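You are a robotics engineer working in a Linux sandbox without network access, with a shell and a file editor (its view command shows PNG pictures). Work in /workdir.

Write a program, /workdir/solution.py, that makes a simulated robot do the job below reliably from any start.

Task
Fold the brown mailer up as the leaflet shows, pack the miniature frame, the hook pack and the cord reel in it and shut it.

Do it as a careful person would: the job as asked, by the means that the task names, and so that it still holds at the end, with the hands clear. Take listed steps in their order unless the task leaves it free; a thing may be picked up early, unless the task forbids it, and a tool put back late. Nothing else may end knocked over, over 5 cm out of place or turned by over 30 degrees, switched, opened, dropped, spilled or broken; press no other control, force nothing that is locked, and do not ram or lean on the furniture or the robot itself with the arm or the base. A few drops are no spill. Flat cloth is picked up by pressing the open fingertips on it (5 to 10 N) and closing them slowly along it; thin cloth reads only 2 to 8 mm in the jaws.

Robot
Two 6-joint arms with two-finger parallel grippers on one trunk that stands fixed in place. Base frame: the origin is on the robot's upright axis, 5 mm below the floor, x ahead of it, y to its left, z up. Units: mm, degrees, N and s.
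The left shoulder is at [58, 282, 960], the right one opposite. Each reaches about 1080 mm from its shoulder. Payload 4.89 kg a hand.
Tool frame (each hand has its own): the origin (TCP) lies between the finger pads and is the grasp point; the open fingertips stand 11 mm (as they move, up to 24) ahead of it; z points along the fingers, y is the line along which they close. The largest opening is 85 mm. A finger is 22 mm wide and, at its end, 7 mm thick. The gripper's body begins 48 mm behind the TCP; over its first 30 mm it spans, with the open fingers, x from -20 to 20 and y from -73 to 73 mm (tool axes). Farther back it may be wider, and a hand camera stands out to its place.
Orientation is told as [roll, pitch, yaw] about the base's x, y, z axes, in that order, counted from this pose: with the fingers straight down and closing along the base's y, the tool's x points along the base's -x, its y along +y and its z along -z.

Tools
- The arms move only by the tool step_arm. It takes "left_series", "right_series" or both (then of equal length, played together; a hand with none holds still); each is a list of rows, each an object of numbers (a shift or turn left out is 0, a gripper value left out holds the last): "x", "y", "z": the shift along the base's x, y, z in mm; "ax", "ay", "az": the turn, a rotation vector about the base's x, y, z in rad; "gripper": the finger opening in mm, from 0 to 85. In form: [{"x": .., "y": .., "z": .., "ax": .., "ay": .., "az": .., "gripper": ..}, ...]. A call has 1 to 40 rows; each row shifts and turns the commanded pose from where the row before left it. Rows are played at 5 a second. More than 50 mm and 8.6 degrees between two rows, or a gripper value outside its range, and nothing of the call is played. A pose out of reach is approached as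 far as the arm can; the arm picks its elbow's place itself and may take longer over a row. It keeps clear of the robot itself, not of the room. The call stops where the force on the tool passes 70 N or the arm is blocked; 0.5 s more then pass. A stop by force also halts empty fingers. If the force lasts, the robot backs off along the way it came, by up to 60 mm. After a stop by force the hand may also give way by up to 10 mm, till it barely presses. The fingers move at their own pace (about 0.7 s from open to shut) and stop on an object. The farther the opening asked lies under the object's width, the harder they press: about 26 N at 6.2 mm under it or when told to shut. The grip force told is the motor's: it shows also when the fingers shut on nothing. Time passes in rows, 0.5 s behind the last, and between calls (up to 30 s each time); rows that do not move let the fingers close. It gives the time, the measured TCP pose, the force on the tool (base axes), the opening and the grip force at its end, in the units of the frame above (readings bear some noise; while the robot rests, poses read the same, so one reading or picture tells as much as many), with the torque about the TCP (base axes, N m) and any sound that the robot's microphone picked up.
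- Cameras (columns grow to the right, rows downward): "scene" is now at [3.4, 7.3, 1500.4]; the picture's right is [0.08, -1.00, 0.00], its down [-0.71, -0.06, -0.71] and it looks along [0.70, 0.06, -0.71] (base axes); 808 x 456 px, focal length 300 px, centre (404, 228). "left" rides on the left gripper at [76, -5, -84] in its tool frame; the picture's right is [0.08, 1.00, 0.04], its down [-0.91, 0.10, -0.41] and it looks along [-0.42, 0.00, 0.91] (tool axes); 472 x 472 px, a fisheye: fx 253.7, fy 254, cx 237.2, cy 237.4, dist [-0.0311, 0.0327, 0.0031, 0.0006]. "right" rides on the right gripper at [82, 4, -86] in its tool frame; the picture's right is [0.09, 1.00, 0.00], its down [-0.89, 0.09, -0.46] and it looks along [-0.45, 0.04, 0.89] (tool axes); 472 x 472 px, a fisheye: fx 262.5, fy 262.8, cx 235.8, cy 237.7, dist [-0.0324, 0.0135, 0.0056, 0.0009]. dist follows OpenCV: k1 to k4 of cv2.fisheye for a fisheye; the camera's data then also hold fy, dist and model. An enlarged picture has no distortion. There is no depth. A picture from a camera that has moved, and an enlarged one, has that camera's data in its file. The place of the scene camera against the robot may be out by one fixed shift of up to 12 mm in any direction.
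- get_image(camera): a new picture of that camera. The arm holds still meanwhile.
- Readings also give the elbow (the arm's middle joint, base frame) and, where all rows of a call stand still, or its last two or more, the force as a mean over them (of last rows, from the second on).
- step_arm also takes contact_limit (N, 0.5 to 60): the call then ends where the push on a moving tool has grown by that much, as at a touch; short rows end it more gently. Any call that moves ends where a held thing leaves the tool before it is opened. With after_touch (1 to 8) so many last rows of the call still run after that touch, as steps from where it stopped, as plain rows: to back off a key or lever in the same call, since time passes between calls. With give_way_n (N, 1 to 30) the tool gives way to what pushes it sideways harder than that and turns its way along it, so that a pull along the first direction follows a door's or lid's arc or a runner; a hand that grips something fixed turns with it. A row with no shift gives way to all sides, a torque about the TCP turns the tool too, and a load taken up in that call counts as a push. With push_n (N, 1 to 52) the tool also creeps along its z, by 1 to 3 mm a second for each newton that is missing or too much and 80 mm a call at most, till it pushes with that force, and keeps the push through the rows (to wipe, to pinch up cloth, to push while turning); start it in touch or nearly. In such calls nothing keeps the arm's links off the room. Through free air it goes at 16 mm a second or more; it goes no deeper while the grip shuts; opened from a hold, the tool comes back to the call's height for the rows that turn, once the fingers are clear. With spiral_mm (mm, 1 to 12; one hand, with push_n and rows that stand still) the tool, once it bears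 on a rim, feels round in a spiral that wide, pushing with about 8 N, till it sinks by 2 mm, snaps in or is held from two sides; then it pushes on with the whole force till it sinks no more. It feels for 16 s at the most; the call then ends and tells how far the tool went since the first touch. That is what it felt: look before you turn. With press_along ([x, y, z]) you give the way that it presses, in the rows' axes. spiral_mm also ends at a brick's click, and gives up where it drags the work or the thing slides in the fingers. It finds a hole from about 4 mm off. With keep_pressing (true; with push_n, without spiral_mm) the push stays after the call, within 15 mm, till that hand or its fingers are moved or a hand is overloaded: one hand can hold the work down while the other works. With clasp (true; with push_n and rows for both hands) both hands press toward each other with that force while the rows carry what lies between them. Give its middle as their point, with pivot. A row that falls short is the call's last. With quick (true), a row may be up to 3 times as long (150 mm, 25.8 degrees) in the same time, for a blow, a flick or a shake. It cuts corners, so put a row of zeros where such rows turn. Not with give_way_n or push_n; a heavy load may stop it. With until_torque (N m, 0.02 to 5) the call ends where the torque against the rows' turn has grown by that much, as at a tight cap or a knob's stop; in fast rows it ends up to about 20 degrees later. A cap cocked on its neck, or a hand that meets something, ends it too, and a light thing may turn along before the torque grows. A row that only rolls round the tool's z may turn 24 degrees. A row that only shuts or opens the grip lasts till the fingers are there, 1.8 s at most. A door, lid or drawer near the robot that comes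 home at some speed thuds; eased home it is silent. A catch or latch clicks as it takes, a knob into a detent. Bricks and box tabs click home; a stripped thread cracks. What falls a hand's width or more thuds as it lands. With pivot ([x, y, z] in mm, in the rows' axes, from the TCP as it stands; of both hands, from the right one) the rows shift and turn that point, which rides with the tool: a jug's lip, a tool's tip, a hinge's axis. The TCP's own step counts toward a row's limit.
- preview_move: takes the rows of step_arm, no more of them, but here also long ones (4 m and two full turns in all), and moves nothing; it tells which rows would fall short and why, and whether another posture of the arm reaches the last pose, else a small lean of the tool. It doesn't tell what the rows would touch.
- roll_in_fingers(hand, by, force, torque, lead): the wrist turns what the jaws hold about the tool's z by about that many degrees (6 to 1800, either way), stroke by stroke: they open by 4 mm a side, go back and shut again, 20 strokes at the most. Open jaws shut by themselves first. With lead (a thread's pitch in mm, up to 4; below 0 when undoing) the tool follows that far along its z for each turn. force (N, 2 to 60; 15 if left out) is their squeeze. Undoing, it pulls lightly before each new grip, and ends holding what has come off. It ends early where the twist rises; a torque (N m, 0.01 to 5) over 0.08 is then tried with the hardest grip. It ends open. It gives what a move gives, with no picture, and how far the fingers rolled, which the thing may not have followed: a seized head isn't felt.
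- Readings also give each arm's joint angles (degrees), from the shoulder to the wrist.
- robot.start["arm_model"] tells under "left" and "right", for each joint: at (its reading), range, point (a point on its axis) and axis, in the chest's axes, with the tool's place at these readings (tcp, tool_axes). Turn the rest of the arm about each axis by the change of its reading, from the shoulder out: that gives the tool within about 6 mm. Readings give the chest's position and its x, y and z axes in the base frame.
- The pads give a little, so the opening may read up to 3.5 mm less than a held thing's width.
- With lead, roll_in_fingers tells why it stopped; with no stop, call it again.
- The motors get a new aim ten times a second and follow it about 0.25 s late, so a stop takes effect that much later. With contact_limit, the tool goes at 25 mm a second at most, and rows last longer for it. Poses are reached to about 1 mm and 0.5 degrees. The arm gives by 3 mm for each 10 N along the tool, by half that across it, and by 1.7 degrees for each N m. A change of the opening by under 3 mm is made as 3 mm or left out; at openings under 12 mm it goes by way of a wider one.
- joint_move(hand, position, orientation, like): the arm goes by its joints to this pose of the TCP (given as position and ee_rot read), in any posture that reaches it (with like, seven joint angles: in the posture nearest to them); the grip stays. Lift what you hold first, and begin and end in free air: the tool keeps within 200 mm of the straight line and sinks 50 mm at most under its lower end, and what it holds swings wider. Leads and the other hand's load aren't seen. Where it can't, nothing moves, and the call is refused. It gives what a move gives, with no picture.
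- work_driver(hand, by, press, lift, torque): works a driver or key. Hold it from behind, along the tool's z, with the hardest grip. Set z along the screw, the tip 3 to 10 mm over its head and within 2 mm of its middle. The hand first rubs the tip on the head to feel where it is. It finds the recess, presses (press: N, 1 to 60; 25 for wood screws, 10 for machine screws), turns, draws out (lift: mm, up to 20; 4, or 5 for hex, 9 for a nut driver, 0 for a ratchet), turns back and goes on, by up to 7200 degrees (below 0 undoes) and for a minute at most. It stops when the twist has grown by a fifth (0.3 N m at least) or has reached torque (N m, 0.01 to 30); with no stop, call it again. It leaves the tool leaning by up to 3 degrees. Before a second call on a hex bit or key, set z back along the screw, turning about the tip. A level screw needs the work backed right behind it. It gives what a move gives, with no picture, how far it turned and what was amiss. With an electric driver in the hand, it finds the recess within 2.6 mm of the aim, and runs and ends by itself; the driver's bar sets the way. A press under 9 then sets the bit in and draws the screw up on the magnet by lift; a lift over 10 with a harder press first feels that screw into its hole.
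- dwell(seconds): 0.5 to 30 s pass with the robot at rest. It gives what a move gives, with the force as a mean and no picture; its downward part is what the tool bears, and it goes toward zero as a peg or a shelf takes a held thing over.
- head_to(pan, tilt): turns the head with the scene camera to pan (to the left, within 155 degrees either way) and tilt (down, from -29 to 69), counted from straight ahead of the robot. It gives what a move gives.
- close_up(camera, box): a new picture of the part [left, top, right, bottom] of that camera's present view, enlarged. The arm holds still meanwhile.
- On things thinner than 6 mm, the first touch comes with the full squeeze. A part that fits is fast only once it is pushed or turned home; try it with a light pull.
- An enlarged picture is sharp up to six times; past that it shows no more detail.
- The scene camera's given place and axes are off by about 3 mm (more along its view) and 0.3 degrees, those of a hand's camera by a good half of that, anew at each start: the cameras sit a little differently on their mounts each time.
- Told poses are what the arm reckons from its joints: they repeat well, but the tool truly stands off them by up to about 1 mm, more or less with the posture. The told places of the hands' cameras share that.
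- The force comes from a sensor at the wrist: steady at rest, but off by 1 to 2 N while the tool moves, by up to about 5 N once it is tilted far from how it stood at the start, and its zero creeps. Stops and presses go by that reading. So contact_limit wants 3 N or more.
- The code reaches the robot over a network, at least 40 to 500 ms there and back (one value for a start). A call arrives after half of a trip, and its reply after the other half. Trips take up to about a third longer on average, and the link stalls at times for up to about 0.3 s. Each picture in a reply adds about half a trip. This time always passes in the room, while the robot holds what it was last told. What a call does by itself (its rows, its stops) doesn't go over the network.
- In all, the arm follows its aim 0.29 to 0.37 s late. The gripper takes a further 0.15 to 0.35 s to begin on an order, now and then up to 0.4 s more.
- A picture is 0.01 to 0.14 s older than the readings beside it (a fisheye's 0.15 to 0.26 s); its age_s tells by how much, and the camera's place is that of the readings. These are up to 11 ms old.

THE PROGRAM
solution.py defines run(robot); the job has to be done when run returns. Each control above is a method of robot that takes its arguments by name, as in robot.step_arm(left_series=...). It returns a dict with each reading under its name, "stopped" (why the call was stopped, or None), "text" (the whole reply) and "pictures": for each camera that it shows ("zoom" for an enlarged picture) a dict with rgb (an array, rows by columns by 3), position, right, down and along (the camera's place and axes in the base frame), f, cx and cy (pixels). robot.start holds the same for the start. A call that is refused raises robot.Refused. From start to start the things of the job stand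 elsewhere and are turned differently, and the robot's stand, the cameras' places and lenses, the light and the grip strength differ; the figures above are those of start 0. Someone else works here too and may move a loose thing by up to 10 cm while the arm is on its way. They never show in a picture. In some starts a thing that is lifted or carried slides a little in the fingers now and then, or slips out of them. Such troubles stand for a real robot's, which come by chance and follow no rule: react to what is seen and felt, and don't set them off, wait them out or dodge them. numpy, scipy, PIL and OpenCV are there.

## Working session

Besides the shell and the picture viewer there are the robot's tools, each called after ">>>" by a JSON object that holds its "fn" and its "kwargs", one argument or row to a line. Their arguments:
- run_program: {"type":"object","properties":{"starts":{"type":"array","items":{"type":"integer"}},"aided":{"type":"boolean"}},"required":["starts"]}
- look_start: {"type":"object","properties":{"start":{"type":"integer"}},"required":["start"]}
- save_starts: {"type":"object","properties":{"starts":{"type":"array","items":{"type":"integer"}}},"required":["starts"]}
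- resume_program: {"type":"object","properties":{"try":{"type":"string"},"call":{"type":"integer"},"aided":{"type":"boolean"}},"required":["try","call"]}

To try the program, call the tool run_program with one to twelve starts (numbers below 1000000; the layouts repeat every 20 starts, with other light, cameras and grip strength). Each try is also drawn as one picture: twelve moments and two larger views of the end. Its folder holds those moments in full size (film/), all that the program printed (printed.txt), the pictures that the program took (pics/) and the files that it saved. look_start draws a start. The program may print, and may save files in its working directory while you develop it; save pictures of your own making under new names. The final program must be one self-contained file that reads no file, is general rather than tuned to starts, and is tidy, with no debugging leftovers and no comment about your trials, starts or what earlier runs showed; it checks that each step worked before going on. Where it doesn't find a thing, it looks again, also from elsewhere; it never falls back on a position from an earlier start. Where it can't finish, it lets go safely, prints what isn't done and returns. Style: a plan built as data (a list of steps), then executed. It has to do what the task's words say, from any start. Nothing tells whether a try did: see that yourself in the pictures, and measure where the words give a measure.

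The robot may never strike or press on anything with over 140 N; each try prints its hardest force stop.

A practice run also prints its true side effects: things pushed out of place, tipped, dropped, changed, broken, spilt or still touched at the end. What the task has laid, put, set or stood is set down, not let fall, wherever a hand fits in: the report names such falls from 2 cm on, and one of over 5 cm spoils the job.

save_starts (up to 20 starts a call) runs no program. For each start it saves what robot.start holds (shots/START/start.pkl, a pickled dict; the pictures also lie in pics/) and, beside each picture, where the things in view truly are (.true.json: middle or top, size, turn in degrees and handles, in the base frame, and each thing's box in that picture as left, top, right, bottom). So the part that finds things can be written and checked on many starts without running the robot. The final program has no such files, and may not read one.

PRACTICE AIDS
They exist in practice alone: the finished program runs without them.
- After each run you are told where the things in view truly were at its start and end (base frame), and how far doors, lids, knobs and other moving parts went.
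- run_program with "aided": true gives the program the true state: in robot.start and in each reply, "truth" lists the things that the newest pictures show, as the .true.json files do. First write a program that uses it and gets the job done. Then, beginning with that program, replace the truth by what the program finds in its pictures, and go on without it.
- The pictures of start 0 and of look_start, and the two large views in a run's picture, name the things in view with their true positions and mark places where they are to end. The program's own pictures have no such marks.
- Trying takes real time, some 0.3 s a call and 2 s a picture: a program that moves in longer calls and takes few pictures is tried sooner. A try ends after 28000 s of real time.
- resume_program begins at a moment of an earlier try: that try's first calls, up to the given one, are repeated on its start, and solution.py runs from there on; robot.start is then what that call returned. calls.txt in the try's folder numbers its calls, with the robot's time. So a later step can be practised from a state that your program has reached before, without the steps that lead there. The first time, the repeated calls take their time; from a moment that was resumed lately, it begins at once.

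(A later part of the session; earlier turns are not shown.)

View /workdir/dev/m.png

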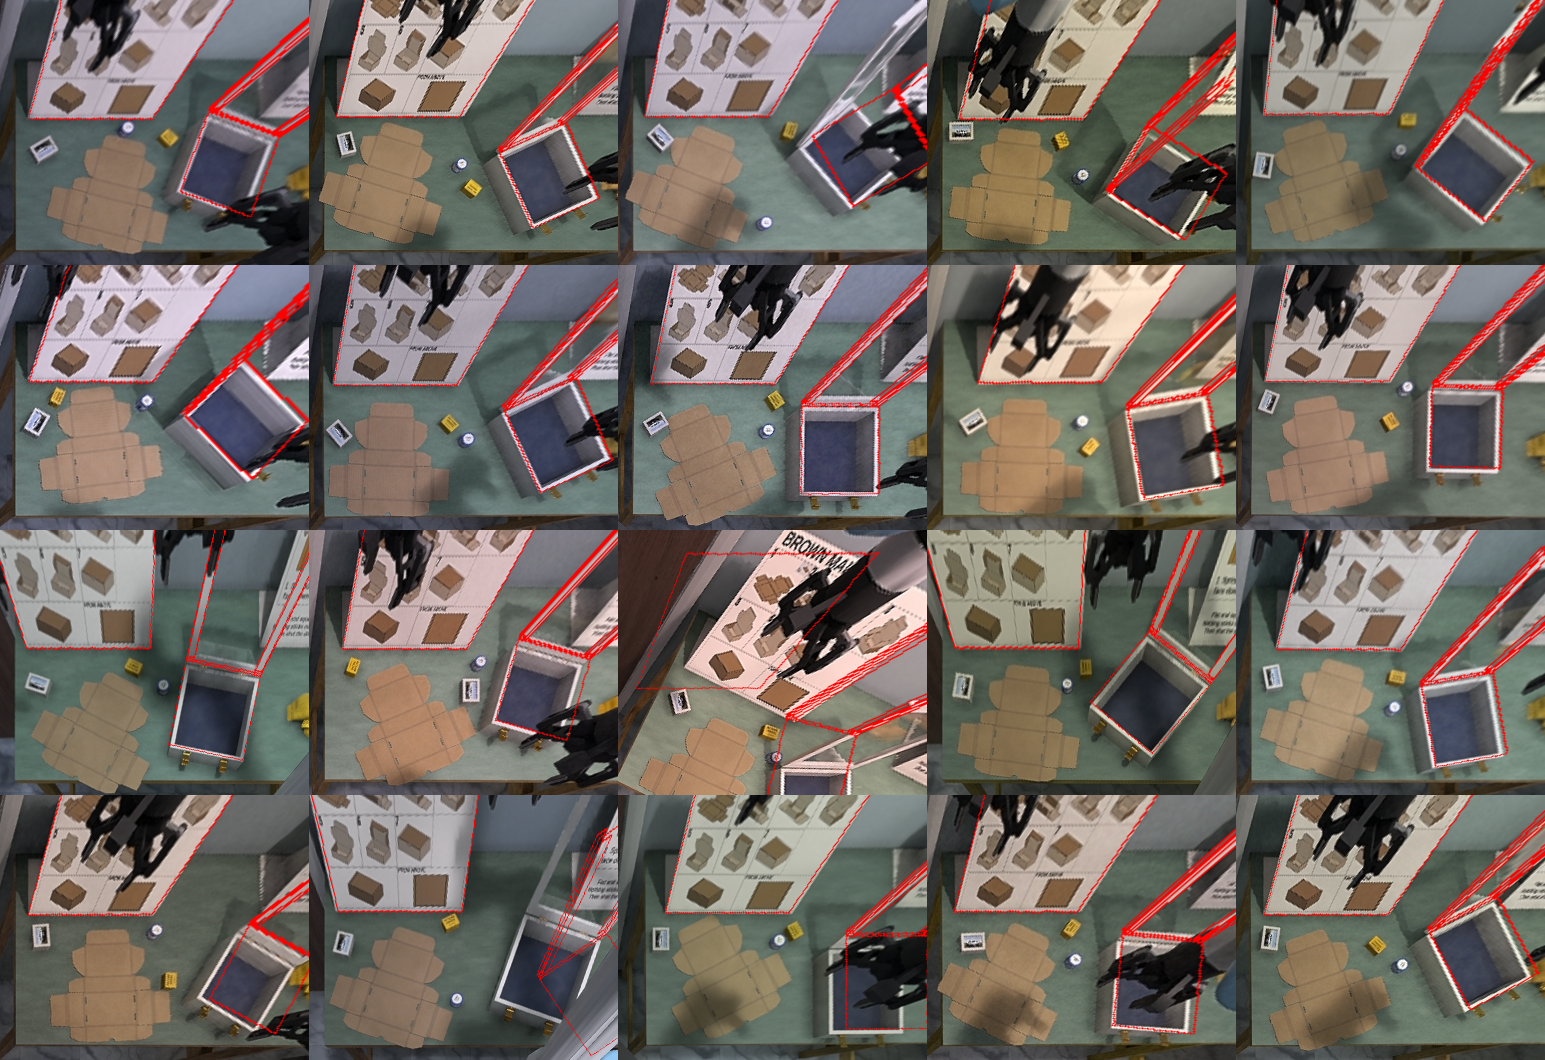

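```bash
cd /workdir && wc -l src/* && cat src/a_geometry.py src/b_rig.py
```

```text
   71 src/a_geometry.py
   65 src/b_rig.py
  352 src/c_sight.py
  343 src/d_folds.py
  145 src/e_reach.py
   82 src/f_plan.py
  240 src/g_job.py
 1298 total
from collections import namedtuple

import cv2
import numpy as np
from scipy.ndimage import distance_transform_edt
from scipy.optimize import least_squares
from scipy.spatial import cKDTree
from scipy.spatial.transform import Rotation

HANDS = ("left", "right")
DOWN = np.diag([-1.0, 1.0, -1.0])
OPEN = 85.0

# A hand's pose: the point midway between the fingertips, the tool's axes and the opening.
Pose = namedtuple("Pose", "tip axes grip")


def vec(*values):
    return np.array(values, float)


def sin(degrees):
    return np.sin(np.radians(degrees))


def cos(degrees):
    return np.cos(np.radians(degrees))


def spin(axis, degrees):
    """The rotation about an axis, given as "x", "y", "z" or a unit vector."""
    if isinstance(axis, str):
        axis = np.eye(3)["xyz".index(axis)]
    return cv2.Rodrigues(np.radians(degrees) * np.asarray(axis, float))[0]


def tool_axes(camera, lean=0.0, toward=0.0):
    """Fingers down with the camera at one bearing, then the hand leant toward another."""
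    return spin((-sin(toward), cos(toward), 0), lean) @ spin("z", camera - 180) @ DOWN


def finger_reach(grip):
    """How far the fingertips stand ahead of the TCP at an opening."""
    return np.sqrt(57.5 ** 2 - (grip / 2 - 5.5) ** 2) - 33.0


def tcp_of(pose):
    return pose.tip - pose.axes[:, 2] * finger_reach(pose.grip)


class Frame:
    """Axes at a place in the base frame; they may be mirrored, which mirrors a motion."""

    def __init__(self, origin, axes):
        self.origin, self.axes = np.asarray(origin, float), axes

    def point(self, local):
        return self.origin + np.asarray(local, float) @ self.axes.T

    def local(self, point):
        return (np.asarray(point, float) - self.origin) @ self.axes

    def pose(self, tip, axes, grip=0.0):
        handed = np.diag([1.0, np.sign(np.linalg.det(self.axes)), 1.0])
        return Pose(self.point(tip), self.axes @ axes @ handed, float(grip))

    def moved(self, shift=(0, 0, 0), turn=0.0):
        return Frame(self.point(shift), self.axes @ spin("z", turn))

    def side(self, sign):
        return Frame(self.origin, self.axes @ np.diag([sign, 1.0, 1.0]))


class Trouble(Exception):
    """A step cannot go on as planned."""


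class Rig:
    """Moves the hands along lists of poses and keeps the newest readings."""

    def __init__(self, robot):
        self.robot = robot
        self.state = dict(robot.start)
        self.aim = {hand: self.pose(hand) for hand in HANDS}

    def call(self, control, **arguments):
        reply = getattr(self.robot, control)(**arguments)
        self.state.update(reply)
        return reply

    def width(self, hand):
        return float(np.clip(self.state[hand + "_width"], 0, OPEN))

    def force(self, hand):
        return vec(*self.state[hand + "_contact_force"])

    def pose(self, hand, grip=None):
        """The measured pose, with the tip reckoned for the measured or a given opening."""
        grip = self.width(hand) if grip is None else grip
        axes = Rotation.from_euler("xyz", self.state[hand + "_ee_rot"], degrees=True).as_matrix() @ DOWN
        return Pose(self.state[hand + "_position"] + axes[:, 2] * finger_reach(grip), axes, grip)

    def rows(self, paths, step, turn):
        """The rows that lead the hands through their poses together."""
        series = {hand: [] for hand in paths}
        at = {hand: self.aim[hand] for hand in paths}
        for index in range(max(len(path) for path in paths.values())):
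            goals = {hand: path[min(index, len(path) - 1)] for hand, path in paths.items()}
            changes = {hand: np.r_[tcp_of(goal) - tcp_of(at[hand]),
                                   Rotation.from_matrix(goal.axes @ at[hand].axes.T).as_rotvec()]
                       for hand, goal in goals.items()}
            count = 1 + int(max(max(np.linalg.norm(change[:3]) / step, np.degrees(np.linalg.norm(change[3:])) / turn)
                                for change in changes.values()))
            for hand, change in changes.items():
                row = dict(zip(("x", "y", "z", "ax", "ay", "az"), (change / count).tolist()))
                grip = {"gripper": goals[hand].grip} if goals[hand].grip != at[hand].grip else {}
                series[hand] += [{**row, **grip}] + [row] * (count - 1)
            at = goals
        return series

    def move(self, paths, step=45.0, turn=8.0, settle=0, **options):
        """Plays {hand: pose or poses}; returns why it was stopped, or None."""
        paths = {hand: [path] if isinstance(path, Pose) else path for hand, path in paths.items()}
        series = {hand: rows + [{"x": 0.0}] * settle for hand, rows in self.rows(paths, step, turn).items()}
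        stopped = None
        for first in range(0, max(len(rows) for rows in series.values()), 40):
            part = {hand + "_series": rows[first:first + 40] for hand, rows in series.items()}
            reply = self.call("step_arm", **part, **options)
            stopped = "out of reach" if "out of reach" in reply["text"] else reply["stopped"]
            if stopped:
                break
        for hand, path in paths.items():
            self.aim[hand] = path[-1]
        for hand in HANDS if stopped else paths if "push_n" in options else ():
            self.aim[hand] = self.pose(hand, self.aim[hand].grip)
        return stopped
```

```bash
cd /workdir && cat src/c_sight.py
```

```text
# The blank, in its own frame: x to its right, y toward the lid, z up from the table.
CARD = 3.0
HALF_X, HALF_Y = 88.2, 56.4
EAR_X, WING_X = 85.0, 77.0
WALL, LID, TUCK = 53.1, 109.5, 49.0
WALL_TOP, INNER = 6.8, 52.0

# A panel lies toward +y of its crease, which is its x axis; the crease has a place and a turn on the parent.
Panel = namedtuple("Panel", "name parent place turn mirror outline")


def even(*half):
    return list(half) + [(-x, y) for x, y in reversed(half)]


def finely(outline, spacing=7.0):
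    """An outline as points in the plane z = 0, about that far apart."""
    corners = np.c_[outline, np.zeros(len(outline))]
    return np.vstack([np.linspace(start, end, 1 + int(np.linalg.norm(end - start) / spacing), endpoint=False)
                      for start, end in zip(corners, np.roll(corners, -1, 0))])


def blank():
    wall = even((86.5, 0), (86.5, WALL))
    ear = [(-3, 0), (-3, 54), (-37, 54), (-51.5, 29), (-51.5, 0)]
    wing = [(-2.5, 0), (-4.5, 13), (-12.5, 23), (-25.5, 33), (-48.5, 45), (-88.5, 45), (-102.5, 0)]
    panels = [Panel("floor", None, (0, 0), 0, 1, even((HALF_X, -HALF_Y), (HALF_X, HALF_Y))),
              Panel("front", "floor", (0, -HALF_Y), 180, -1, wall),
              Panel("back", "floor", (0, HALF_Y), 0, 1, wall),
              Panel("lid", "back", (0, WALL), 0, 1, even((78.5, 0), (78.5, LID))),
              Panel("tuck", "lid", (0, LID), 0, 1, even((73, 0), (73, 30), (67, 43), (54, TUCK)))]
    for side, sign in (("left", -1), ("right", 1)):
        panels += [Panel(side + " front ear", "front", (sign * EAR_X, 0), -90 * sign, sign, ear),
                   Panel(side + " back ear", "back", (sign * EAR_X, 0), -90 * sign, sign, ear),
                   Panel(side + " wing", "lid", (sign * WING_X, 0), -90 * sign, sign, wing),
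                   Panel(side + " outer", "floor", (sign * HALF_X, 0), -90 * sign, sign, even((59, 0), (59, WALL))),
                   Panel(side + " top", side + " outer", (0, WALL), 0, 1, even((54, 0), (54, WALL_TOP))),
                   Panel(side + " inner", side + " top", (0, WALL_TOP), 0, 1, even((54, 0), (54, INNER + 1)))]
    return [panel._replace(outline=finely(panel.outline)) for panel in panels]


PANELS = blank()


def slab(frame, outline, heights):
    """The outline at several heights: together they cover the solid in a picture."""
    return [frame.point(outline + (0, 0, height)) for height in heights]


def standing(state):
    return Frame((state["x"], state["y"], state["z"]), spin("z", state["yaw"]))


def place_of(frame):
    return dict(x=frame.origin[0], y=frame.origin[1], yaw=np.degrees(np.arctan2(frame.axes[1, 0], frame.axes[0, 0])))


def mailer_shape(state):
    """The mailer's faces for a state: its place, and the angles of the creases that are bent."""
    frames, faces = {None: standing(state).moved((0, 0, CARD / 2))}, []
    for panel in PANELS:
        crease = frames[panel.parent].moved((*panel.place, 0), panel.turn).side(panel.mirror)
        frames[panel.name] = Frame(crease.origin, crease.axes @ spin("x", state.get(panel.name, 0)))
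        faces += slab(frames[panel.name], panel.outline, (-CARD / 2, CARD / 2))
    return faces


def climb(score, state, steps, halvings):
    """Changes the named values by their steps, then by ever smaller ones, as long as the score rises."""
    best = score(state)
    for scale in 0.5 ** np.arange(halvings + 1):
        for _ in range(12):
            before = best
            for name, step in steps.items():
                for change in (step * scale, -step * scale):
                    trial = {**state, name: state.get(name, 0) + change}
                    value = score(trial)
                    if value > best:
                        state, best = trial, value
                        break
            if best == before:
                break
    return state


def tint_of(rgb):
    """Log ratios red to green and green to blue: they stay the same in light and shade."""
    logs = np.log(cv2.GaussianBlur(rgb.astype(np.float32), (0, 0), 1.0) + 2)
    return logs[..., :2] - logs[..., 1:]


def table_tint(rgb):
    """The tint of the green table top, against which a camera's other colours are judged."""
    tint = cv2.blur(tint_of(rgb), (7, 7))[rgb.max(2) > 60]
    tint = tint[(tint[:, 1] < 0.35) & (tint[:, 1] > -0.15) & (tint[:, 0] < 0.06)]
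    greenness = tint[:, 1] - tint[:, 0]
    typical = np.median(tint[greenness > np.percentile(greenness, 96)], 0)
    for _ in range(5):
        typical = np.median(tint[np.linalg.norm(tint - typical, axis=1) < 0.07], 0)
    return typical


def ramp(values, zero, one):
    return np.clip((values - zero) / (one - zero), 0, 1)


def sample(layer, pixels):
    return cv2.remap(layer.astype(np.float32), pixels.astype(np.float32), None, cv2.INTER_LINEAR)


class View:
    """A picture with its camera, and how much each pixel looks like card or like the table."""

    def __init__(self, picture, green, error=(0,) * 6):
        self.picture, self.rgb = picture, np.asarray(picture["rgb"])
        self.correct(error)
        self.red, self.yellow = np.moveaxis(tint_of(self.rgb) - green, 2, 0)
        self.bright = cv2.GaussianBlur(self.rgb.max(2).astype(np.float32), (0, 0), 1.0)
        self.lit = ramp(self.bright, 18, 36)
        self.card = self.lit * ramp(self.red + self.yellow, 0.2, 0.32) * ramp(self.yellow, 0.65, 0.5) * ramp(self.yellow, 0, 0.06)
        self.table = (self.lit * ramp(self.red - self.yellow / 2, 0.12, 0.07) * ramp(abs(self.yellow), 0.2, 0.12)
                      * ramp(self.red, -0.25, -0.15) * (1 - self.card))
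        self.blue = self.lit * ramp(self.yellow, -0.2, -0.36)

    def correct(self, error):
        """Shifts the camera along its own axes (mm) and turns it about them (degrees)."""
        told = np.column_stack([self.picture[name] for name in ("right", "down", "along")])
        self.position = self.picture["position"] + told @ error[:3]
        self.axes = told @ cv2.Rodrigues(np.radians(vec(*error[3:])))[0]

    def pixels(self, points):
        picture = self.picture
        x, y, z = ((points - self.position) @ self.axes).T
        if picture.get("model") == "fisheye":
            radius = np.maximum(np.hypot(x, y), 1e-6)
            angle = np.minimum(np.arctan2(radius, z), 1.6)
            scale = angle * np.polyval([*picture["dist"][::-1], 1], angle ** 2) / radius
        else:
            scale = 1 / np.maximum(z, 1)
        return np.c_[picture["f"] * x * scale + picture["cx"], picture.get("fy", picture["f"]) * y * scale + picture["cy"]]

    def pixel_size(self, points):
        return np.linalg.norm(points - self.position, axis=-1) / self.picture["f"]

    def cover(self, faces):
        """The mask of the pixels that these faces cover."""
        mask = np.zeros(self.rgb.shape[:2], np.uint8)
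        corners = np.round(self.pixels(np.vstack(faces)) * 16).astype(np.int32)
        for face in np.split(corners, np.cumsum([len(face) for face in faces])[:-1]):
            cv2.fillPoly(mask, [face], 1, shift=4)
        return mask

    def from_above(self, layer, grid):
        """A layer of the picture at a grid of points in the room."""
        return sample(layer, self.pixels(grid.reshape(-1, 3)).reshape(*grid.shape[:2], 2))

    def edges(self, faces, inside, outside, reach):
        """The faces' points that lie on their outline, its normals there, and where the picture shows the edge."""
        points = np.vstack(faces)
        at = self.pixels(points)
        along = self.pixels(points + np.vstack([np.roll(face, -1, 0) - np.roll(face, 1, 0) for face in faces]) / 50) - at
        normal = along[:, ::-1] * (1, -1) / np.linalg.norm(along, axis=1, keepdims=True).clip(1e-9)
        covered = sample(self.cover(faces), at[:, None] + vec(-5, -1.7, 1.7, 5)[:, None] * normal[:, None])
        outward = covered @ (1, 1, -1, -1)
        normal *= np.sign(outward)[:, None]
        offsets = np.arange(-reach - 3, reach + 4)
        lines = at[:, None] + offsets[:, None] * normal[:, None]
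        colours = sample(self.rgb, lines)
        likeness = sample(inside, lines)[:, :-6] * sample(outside, lines)[:, 6:]
        best = (likeness * np.linalg.norm(colours[:, 4:-2] - colours[:, 2:-4], axis=2)).argmax(1)
        across = colours[np.arange(len(at))[:, None], best[:, None] + np.arange(7)]
        contrast = across[:, 0] - across[:, 6]
        shares = ((across - across[:, 6:]) * contrast[:, None]).sum(2) / (contrast ** 2).sum(1, keepdims=True).clip(1)
        found = at + (offsets[best] + shares.clip(0, 1).sum(1) - 0.5)[:, None] * normal
        seen = np.flatnonzero((abs(outward) > 1.7) & (likeness[np.arange(len(at)), best] > 0.4))
        return seen, normal[seen], found[seen]


def grid_on(frame, xs, ys):
    x, y = np.meshgrid(xs, ys)
    return frame.point(np.stack([x, y, 0 * x], -1))


def fit_mailer(views, state, steps, halvings):
    """The state whose outline holds the most card and the least table, and the share of card within it."""
    layers = [(view.card - view.table - 0.25 * view.lit * (1 - view.card - view.table)).astype(np.float32) for view in views]

    def score(trial):
        faces = mailer_shape(trial)
        return sum(float((layer * view.cover(faces)).sum()) for view, layer in zip(views, layers))
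    state = climb(score, state, steps, halvings)
    masks = [view.cover(mailer_shape(state)) for view in views]
    card = sum((view.card * mask).sum() for view, mask in zip(views, masks))
    table = sum((view.table * mask).sum() for view, mask in zip(views, masks))
    return state, card / max(card + table, 0.25 * sum(mask.sum() for mask in masks), 1)


def fit_edges(views, layers, shape, state, spreads):
    """Changes the named values, each by about its spread at most, till the shape's outline lies on the edges seen."""
    def changed(changes):
        return {**state, **{name: state.get(name, 0) + change * spread for (name, spread), change in zip(spreads.items(), changes)}}

    def misfit(changes):
        points = np.vstack(shape(changed(changes)))
        gaps = np.concatenate([((view.pixels(points[seen]) - found) * normal).sum(1) * view.pixel_size(points[seen])
                               for view, (seen, normal, found) in zip(views, marks)])
        return np.r_[gaps / np.sqrt(1 + (gaps / leeway) ** 2) / 2.5, changes]
    changes = np.zeros(len(spreads))
    for reach, leeway in ((10, 6.0), (6, 3.0), (4, 2.0)):
        faces = shape(changed(changes))
        marks = [view.edges(faces, *layers(view), reach) for view in views]
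        changes = least_squares(misfit, changes, max_nfev=8).x
    shape(changed(changes))
    return changed(changes)


def card_layers(view):
    return view.card, np.maximum(view.table, ramp(view.bright, 50, 65) * ramp(view.yellow, -0.03, -0.1))


def fit_cameras(views, state):
    """How each hand's camera sits off its told place, from several views {hand: views} of the blank."""
    def errors(trial):
        return {hand: [trial.get((hand, index), 0) for index in range(6)] for hand in views}

    def shape(trial):
        for hand, error in errors(trial).items():
            for view in views[hand]:
                view.correct(error)
        return mailer_shape(trial)
    spreads = {(hand, index): spread for hand in views for index, spread in enumerate((1.5, 1.5, 2, 0.2, 0.2, 0.2))}
    fitted = fit_edges(sum(views.values(), []), card_layers, shape, state, {"x": 10, "y": 10, "yaw": 3, **spreads})
    return {name: fitted[name] for name in state}, errors(fitted)


def find_blank(view, height):
    """Searches the room in front of the robot for the flat blank."""
    cell, half = 6.0, 50
    grid = grid_on(Frame((0, 0, height), np.eye(3)), np.arange(-50, 1300, cell), np.arange(-850, 850, cell))
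    layer = view.from_above(2 * view.card - view.lit, grid)
    matches = []
    for yaw in range(-180, 180, 5):
        shape = np.zeros((2 * half + 1, 2 * half + 1), np.float32)
        for face in mailer_shape(dict(x=half * cell, y=half * cell, z=0, yaw=yaw)):
            cv2.fillPoly(shape, [np.round(face[:, :2] / cell).astype(np.int32)], 1)
        pattern = 2 * shape - cv2.dilate(shape, np.ones((13, 13)))
        _, value, _, (column, row) = cv2.minMaxLoc(cv2.matchTemplate(layer, pattern, cv2.TM_CCORR))
        matches.append((value, *grid[row + half, column + half], yaw))
    state = dict(zip(("x", "y", "z", "yaw"), max(matches)[1:]))
    return fit_mailer([view], state, dict(x=8, y=8, yaw=3), 3)


def find_corner(views, mailer):
    """The frame at the table's corner nearest the mailer's front left: x along the front edge, y into the top."""
    grid = grid_on(standing(mailer), np.arange(-420, 300, 4.0), np.arange(-320, 200, 4.0))
    hidden = [cv2.dilate(view.cover(mailer_shape(mailer)), np.ones((3, 3))) for view in views]
    layer = sum(view.from_above((2 * view.table - view.lit) * (1 - mask), grid) for view, mask in zip(views, hidden))

    def score(trial):
        return (layer * ramp(standing(trial).local(grid)[..., :2].min(-1), -2, 2)).sum()
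    guesses = [dict(zip("xyz", standing(mailer).moved(turn=turn).point((-260, -130, 0))), yaw=mailer["yaw"] + turn)
               for turn in range(-40, 41, 10)]
    return climb(score, max(guesses, key=score), dict(x=32, y=32, yaw=6), 5)


def sheet(*corners):
    """A four-sided face in space, as points along its edges."""
    corners = vec(*corners)
    return np.linspace(corners, np.roll(corners, -1, 0), 40, endpoint=False, axis=1).reshape(-1, 3)


def leaflet_shape(state):
    """The leaflet's wedge, from the middle of its foot."""
    return [standing(state).point(sheet((-210, 0, 0), (210, 0, 0), (210, deep, high), (-210, deep, high)))
            for deep, high in ((135, 265), (190, 265), (190, 170), (190, 80), (190, 0))]


def case_shape(state):
    """The white box frame that stands by, and the bars of its open glass door."""
    body = [sheet((-118, -134, high), (118, -134, high), (118, 134, high), (-118, 134, high)) for high in (0, 18, 36, 54)]
    bars = [sheet((x, y, 54), (x + 22, y, 54), (x + 22, y + 69, 312), (x, y + 69, 312)) for x in (-118, 96) for y in (134, 148)]
    return [standing(state).point(face * state["size"]) for face in body + bars]


def find_obstacles(view, corner):
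    """The faces of the leaflet, the wall behind it and the box frame."""
    top = view.cover([corner.point(sheet((10, 10, 0), (1100, 10, 0), (1100, 590, 0), (10, 590, 0)))])
    layer = top * (1 - 2 * view.table - 1.5 * view.card)

    def fit(shape, guesses, steps):
        def score(trial):
            return (layer * view.cover(shape(trial))).sum() if abs(trial["size"] - 1) < 0.09 else -np.inf
        return max((climb(score, {**place_of(guess), "z": corner.origin[2], "size": 1}, steps, 2) for guess in guesses), key=score)
    leaflet = fit(leaflet_shape, [corner.moved((250, 450, 0))], dict(x=20, y=20))
    grid = grid_on(corner, np.arange(150, 1000, 10.0), np.arange(20, 420, 10.0))
    lining = cv2.blur(view.from_above(view.blue, grid), (17, 17), borderType=cv2.BORDER_CONSTANT)
    middle = Frame(grid.reshape(-1, 3)[lining.argmax()], corner.axes)
    case = fit(case_shape, [middle.moved(turn=turn) for turn in range(-60, 61, 30)], dict(x=16, y=16, yaw=8, size=0.04))
    door = standing(case).point(sheet((-118, 141, 54), (118, 141, 54), (118, 210, 312), (-118, 210, 312)) * case["size"])
    wall = standing(leaflet).point(sheet((-600, 190, 0), (800, 190, 0), (800, 190, 700), (-600, 190, 700)))
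    return leaflet_shape(leaflet) + case_shape(case) + [door, wall]


# The things to pack: rough length, width and height, and whether they are round.
Kind = namedtuple("Kind", "length width height round")
ITEMS = {"miniature frame": Kind(74, 54, 17, False), "hook pack": Kind(48, 34, 17, False), "cord reel": Kind(40, 40, 18, True)}


def item_outline(name, state, margin=0.0):
    if ITEMS[name].round:
        return (state["width"] / 2 + margin) * np.array([(cos(angle), sin(angle), 0) for angle in range(0, 360, 8)])
    return finely(even((1, -1), (1, 1)), 0.13) * (state["length"] / 2 + margin, state["width"] / 2 + margin, 0)


def item_shape(name, state, margin=0.0):
    return slab(standing(state), item_outline(name, state, margin), np.linspace(0, ITEMS[name].height, 5))


def spot_item(view, name, grid):
    """The place in a grid that looks most like the item's top with table round it, and how much it does."""
    kind, cell, half = ITEMS[name], np.linalg.norm(grid[0, 1] - grid[0, 0]), 24
    yellow, blue = view.lit * ramp(view.yellow, 0.45, 0.7), view.blue
    other = view.lit * np.clip(1 - view.table - view.card - yellow, 0, 1)
    rim, middle = {"miniature frame": (other - blue, 1 - view.card - yellow), "hook pack": (yellow, yellow),
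                   "cord reel": (1.5 * blue, other - blue / 2)}[name]
    layers = [view.from_above(layer, grid + (0, 0, kind.height)) for layer in (middle, rim, view.table + view.card / 2)]
    matches = []
    for yaw in [0] if kind.round else range(0, 180, 10):
        masks = np.zeros((4, 2 * half + 1, 2 * half + 1), np.float32)
        for mask, margin in zip(masks, (-7, -1, 5, 14)):
            outline = item_outline(name, kind._asdict(), margin) @ spin("z", yaw)[:2].T
            cv2.fillPoly(mask, [np.round(16 * (outline / cell + half)).astype(np.int32)], 1, shift=4)
        zones = masks[0], masks[1] - masks[0], masks[3] - masks[2]
        shares = [cv2.matchTemplate(layer, zone / zone.sum(), cv2.TM_CCORR).clip(0, 1) for layer, zone in zip(layers, zones)]
        _, value, _, (column, row) = cv2.minMaxLoc(shares[0] * shares[1] ** 2 * shares[2])
        matches.append((value, *grid[row + half, column + half], yaw))
    value, *place = max(matches)
    return dict(zip(("x", "y", "z", "yaw"), place), length=kind.length, width=kind.width), value


def fit_item(view, name, state, steps):
    """The state whose outline holds the most that is neither table nor card."""
    layer = (view.lit - 2 * view.table - 2 * view.card).astype(np.float32)
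    kind = ITEMS[name]

    def score(trial):
        if abs(trial["length"] / kind.length - 1) > 0.16 or abs(trial["width"] / kind.width - 1) > 0.16:
            return -np.inf
        return float((layer * view.cover(item_shape(name, trial))).sum())
    return climb(score, state, steps, 3)
```

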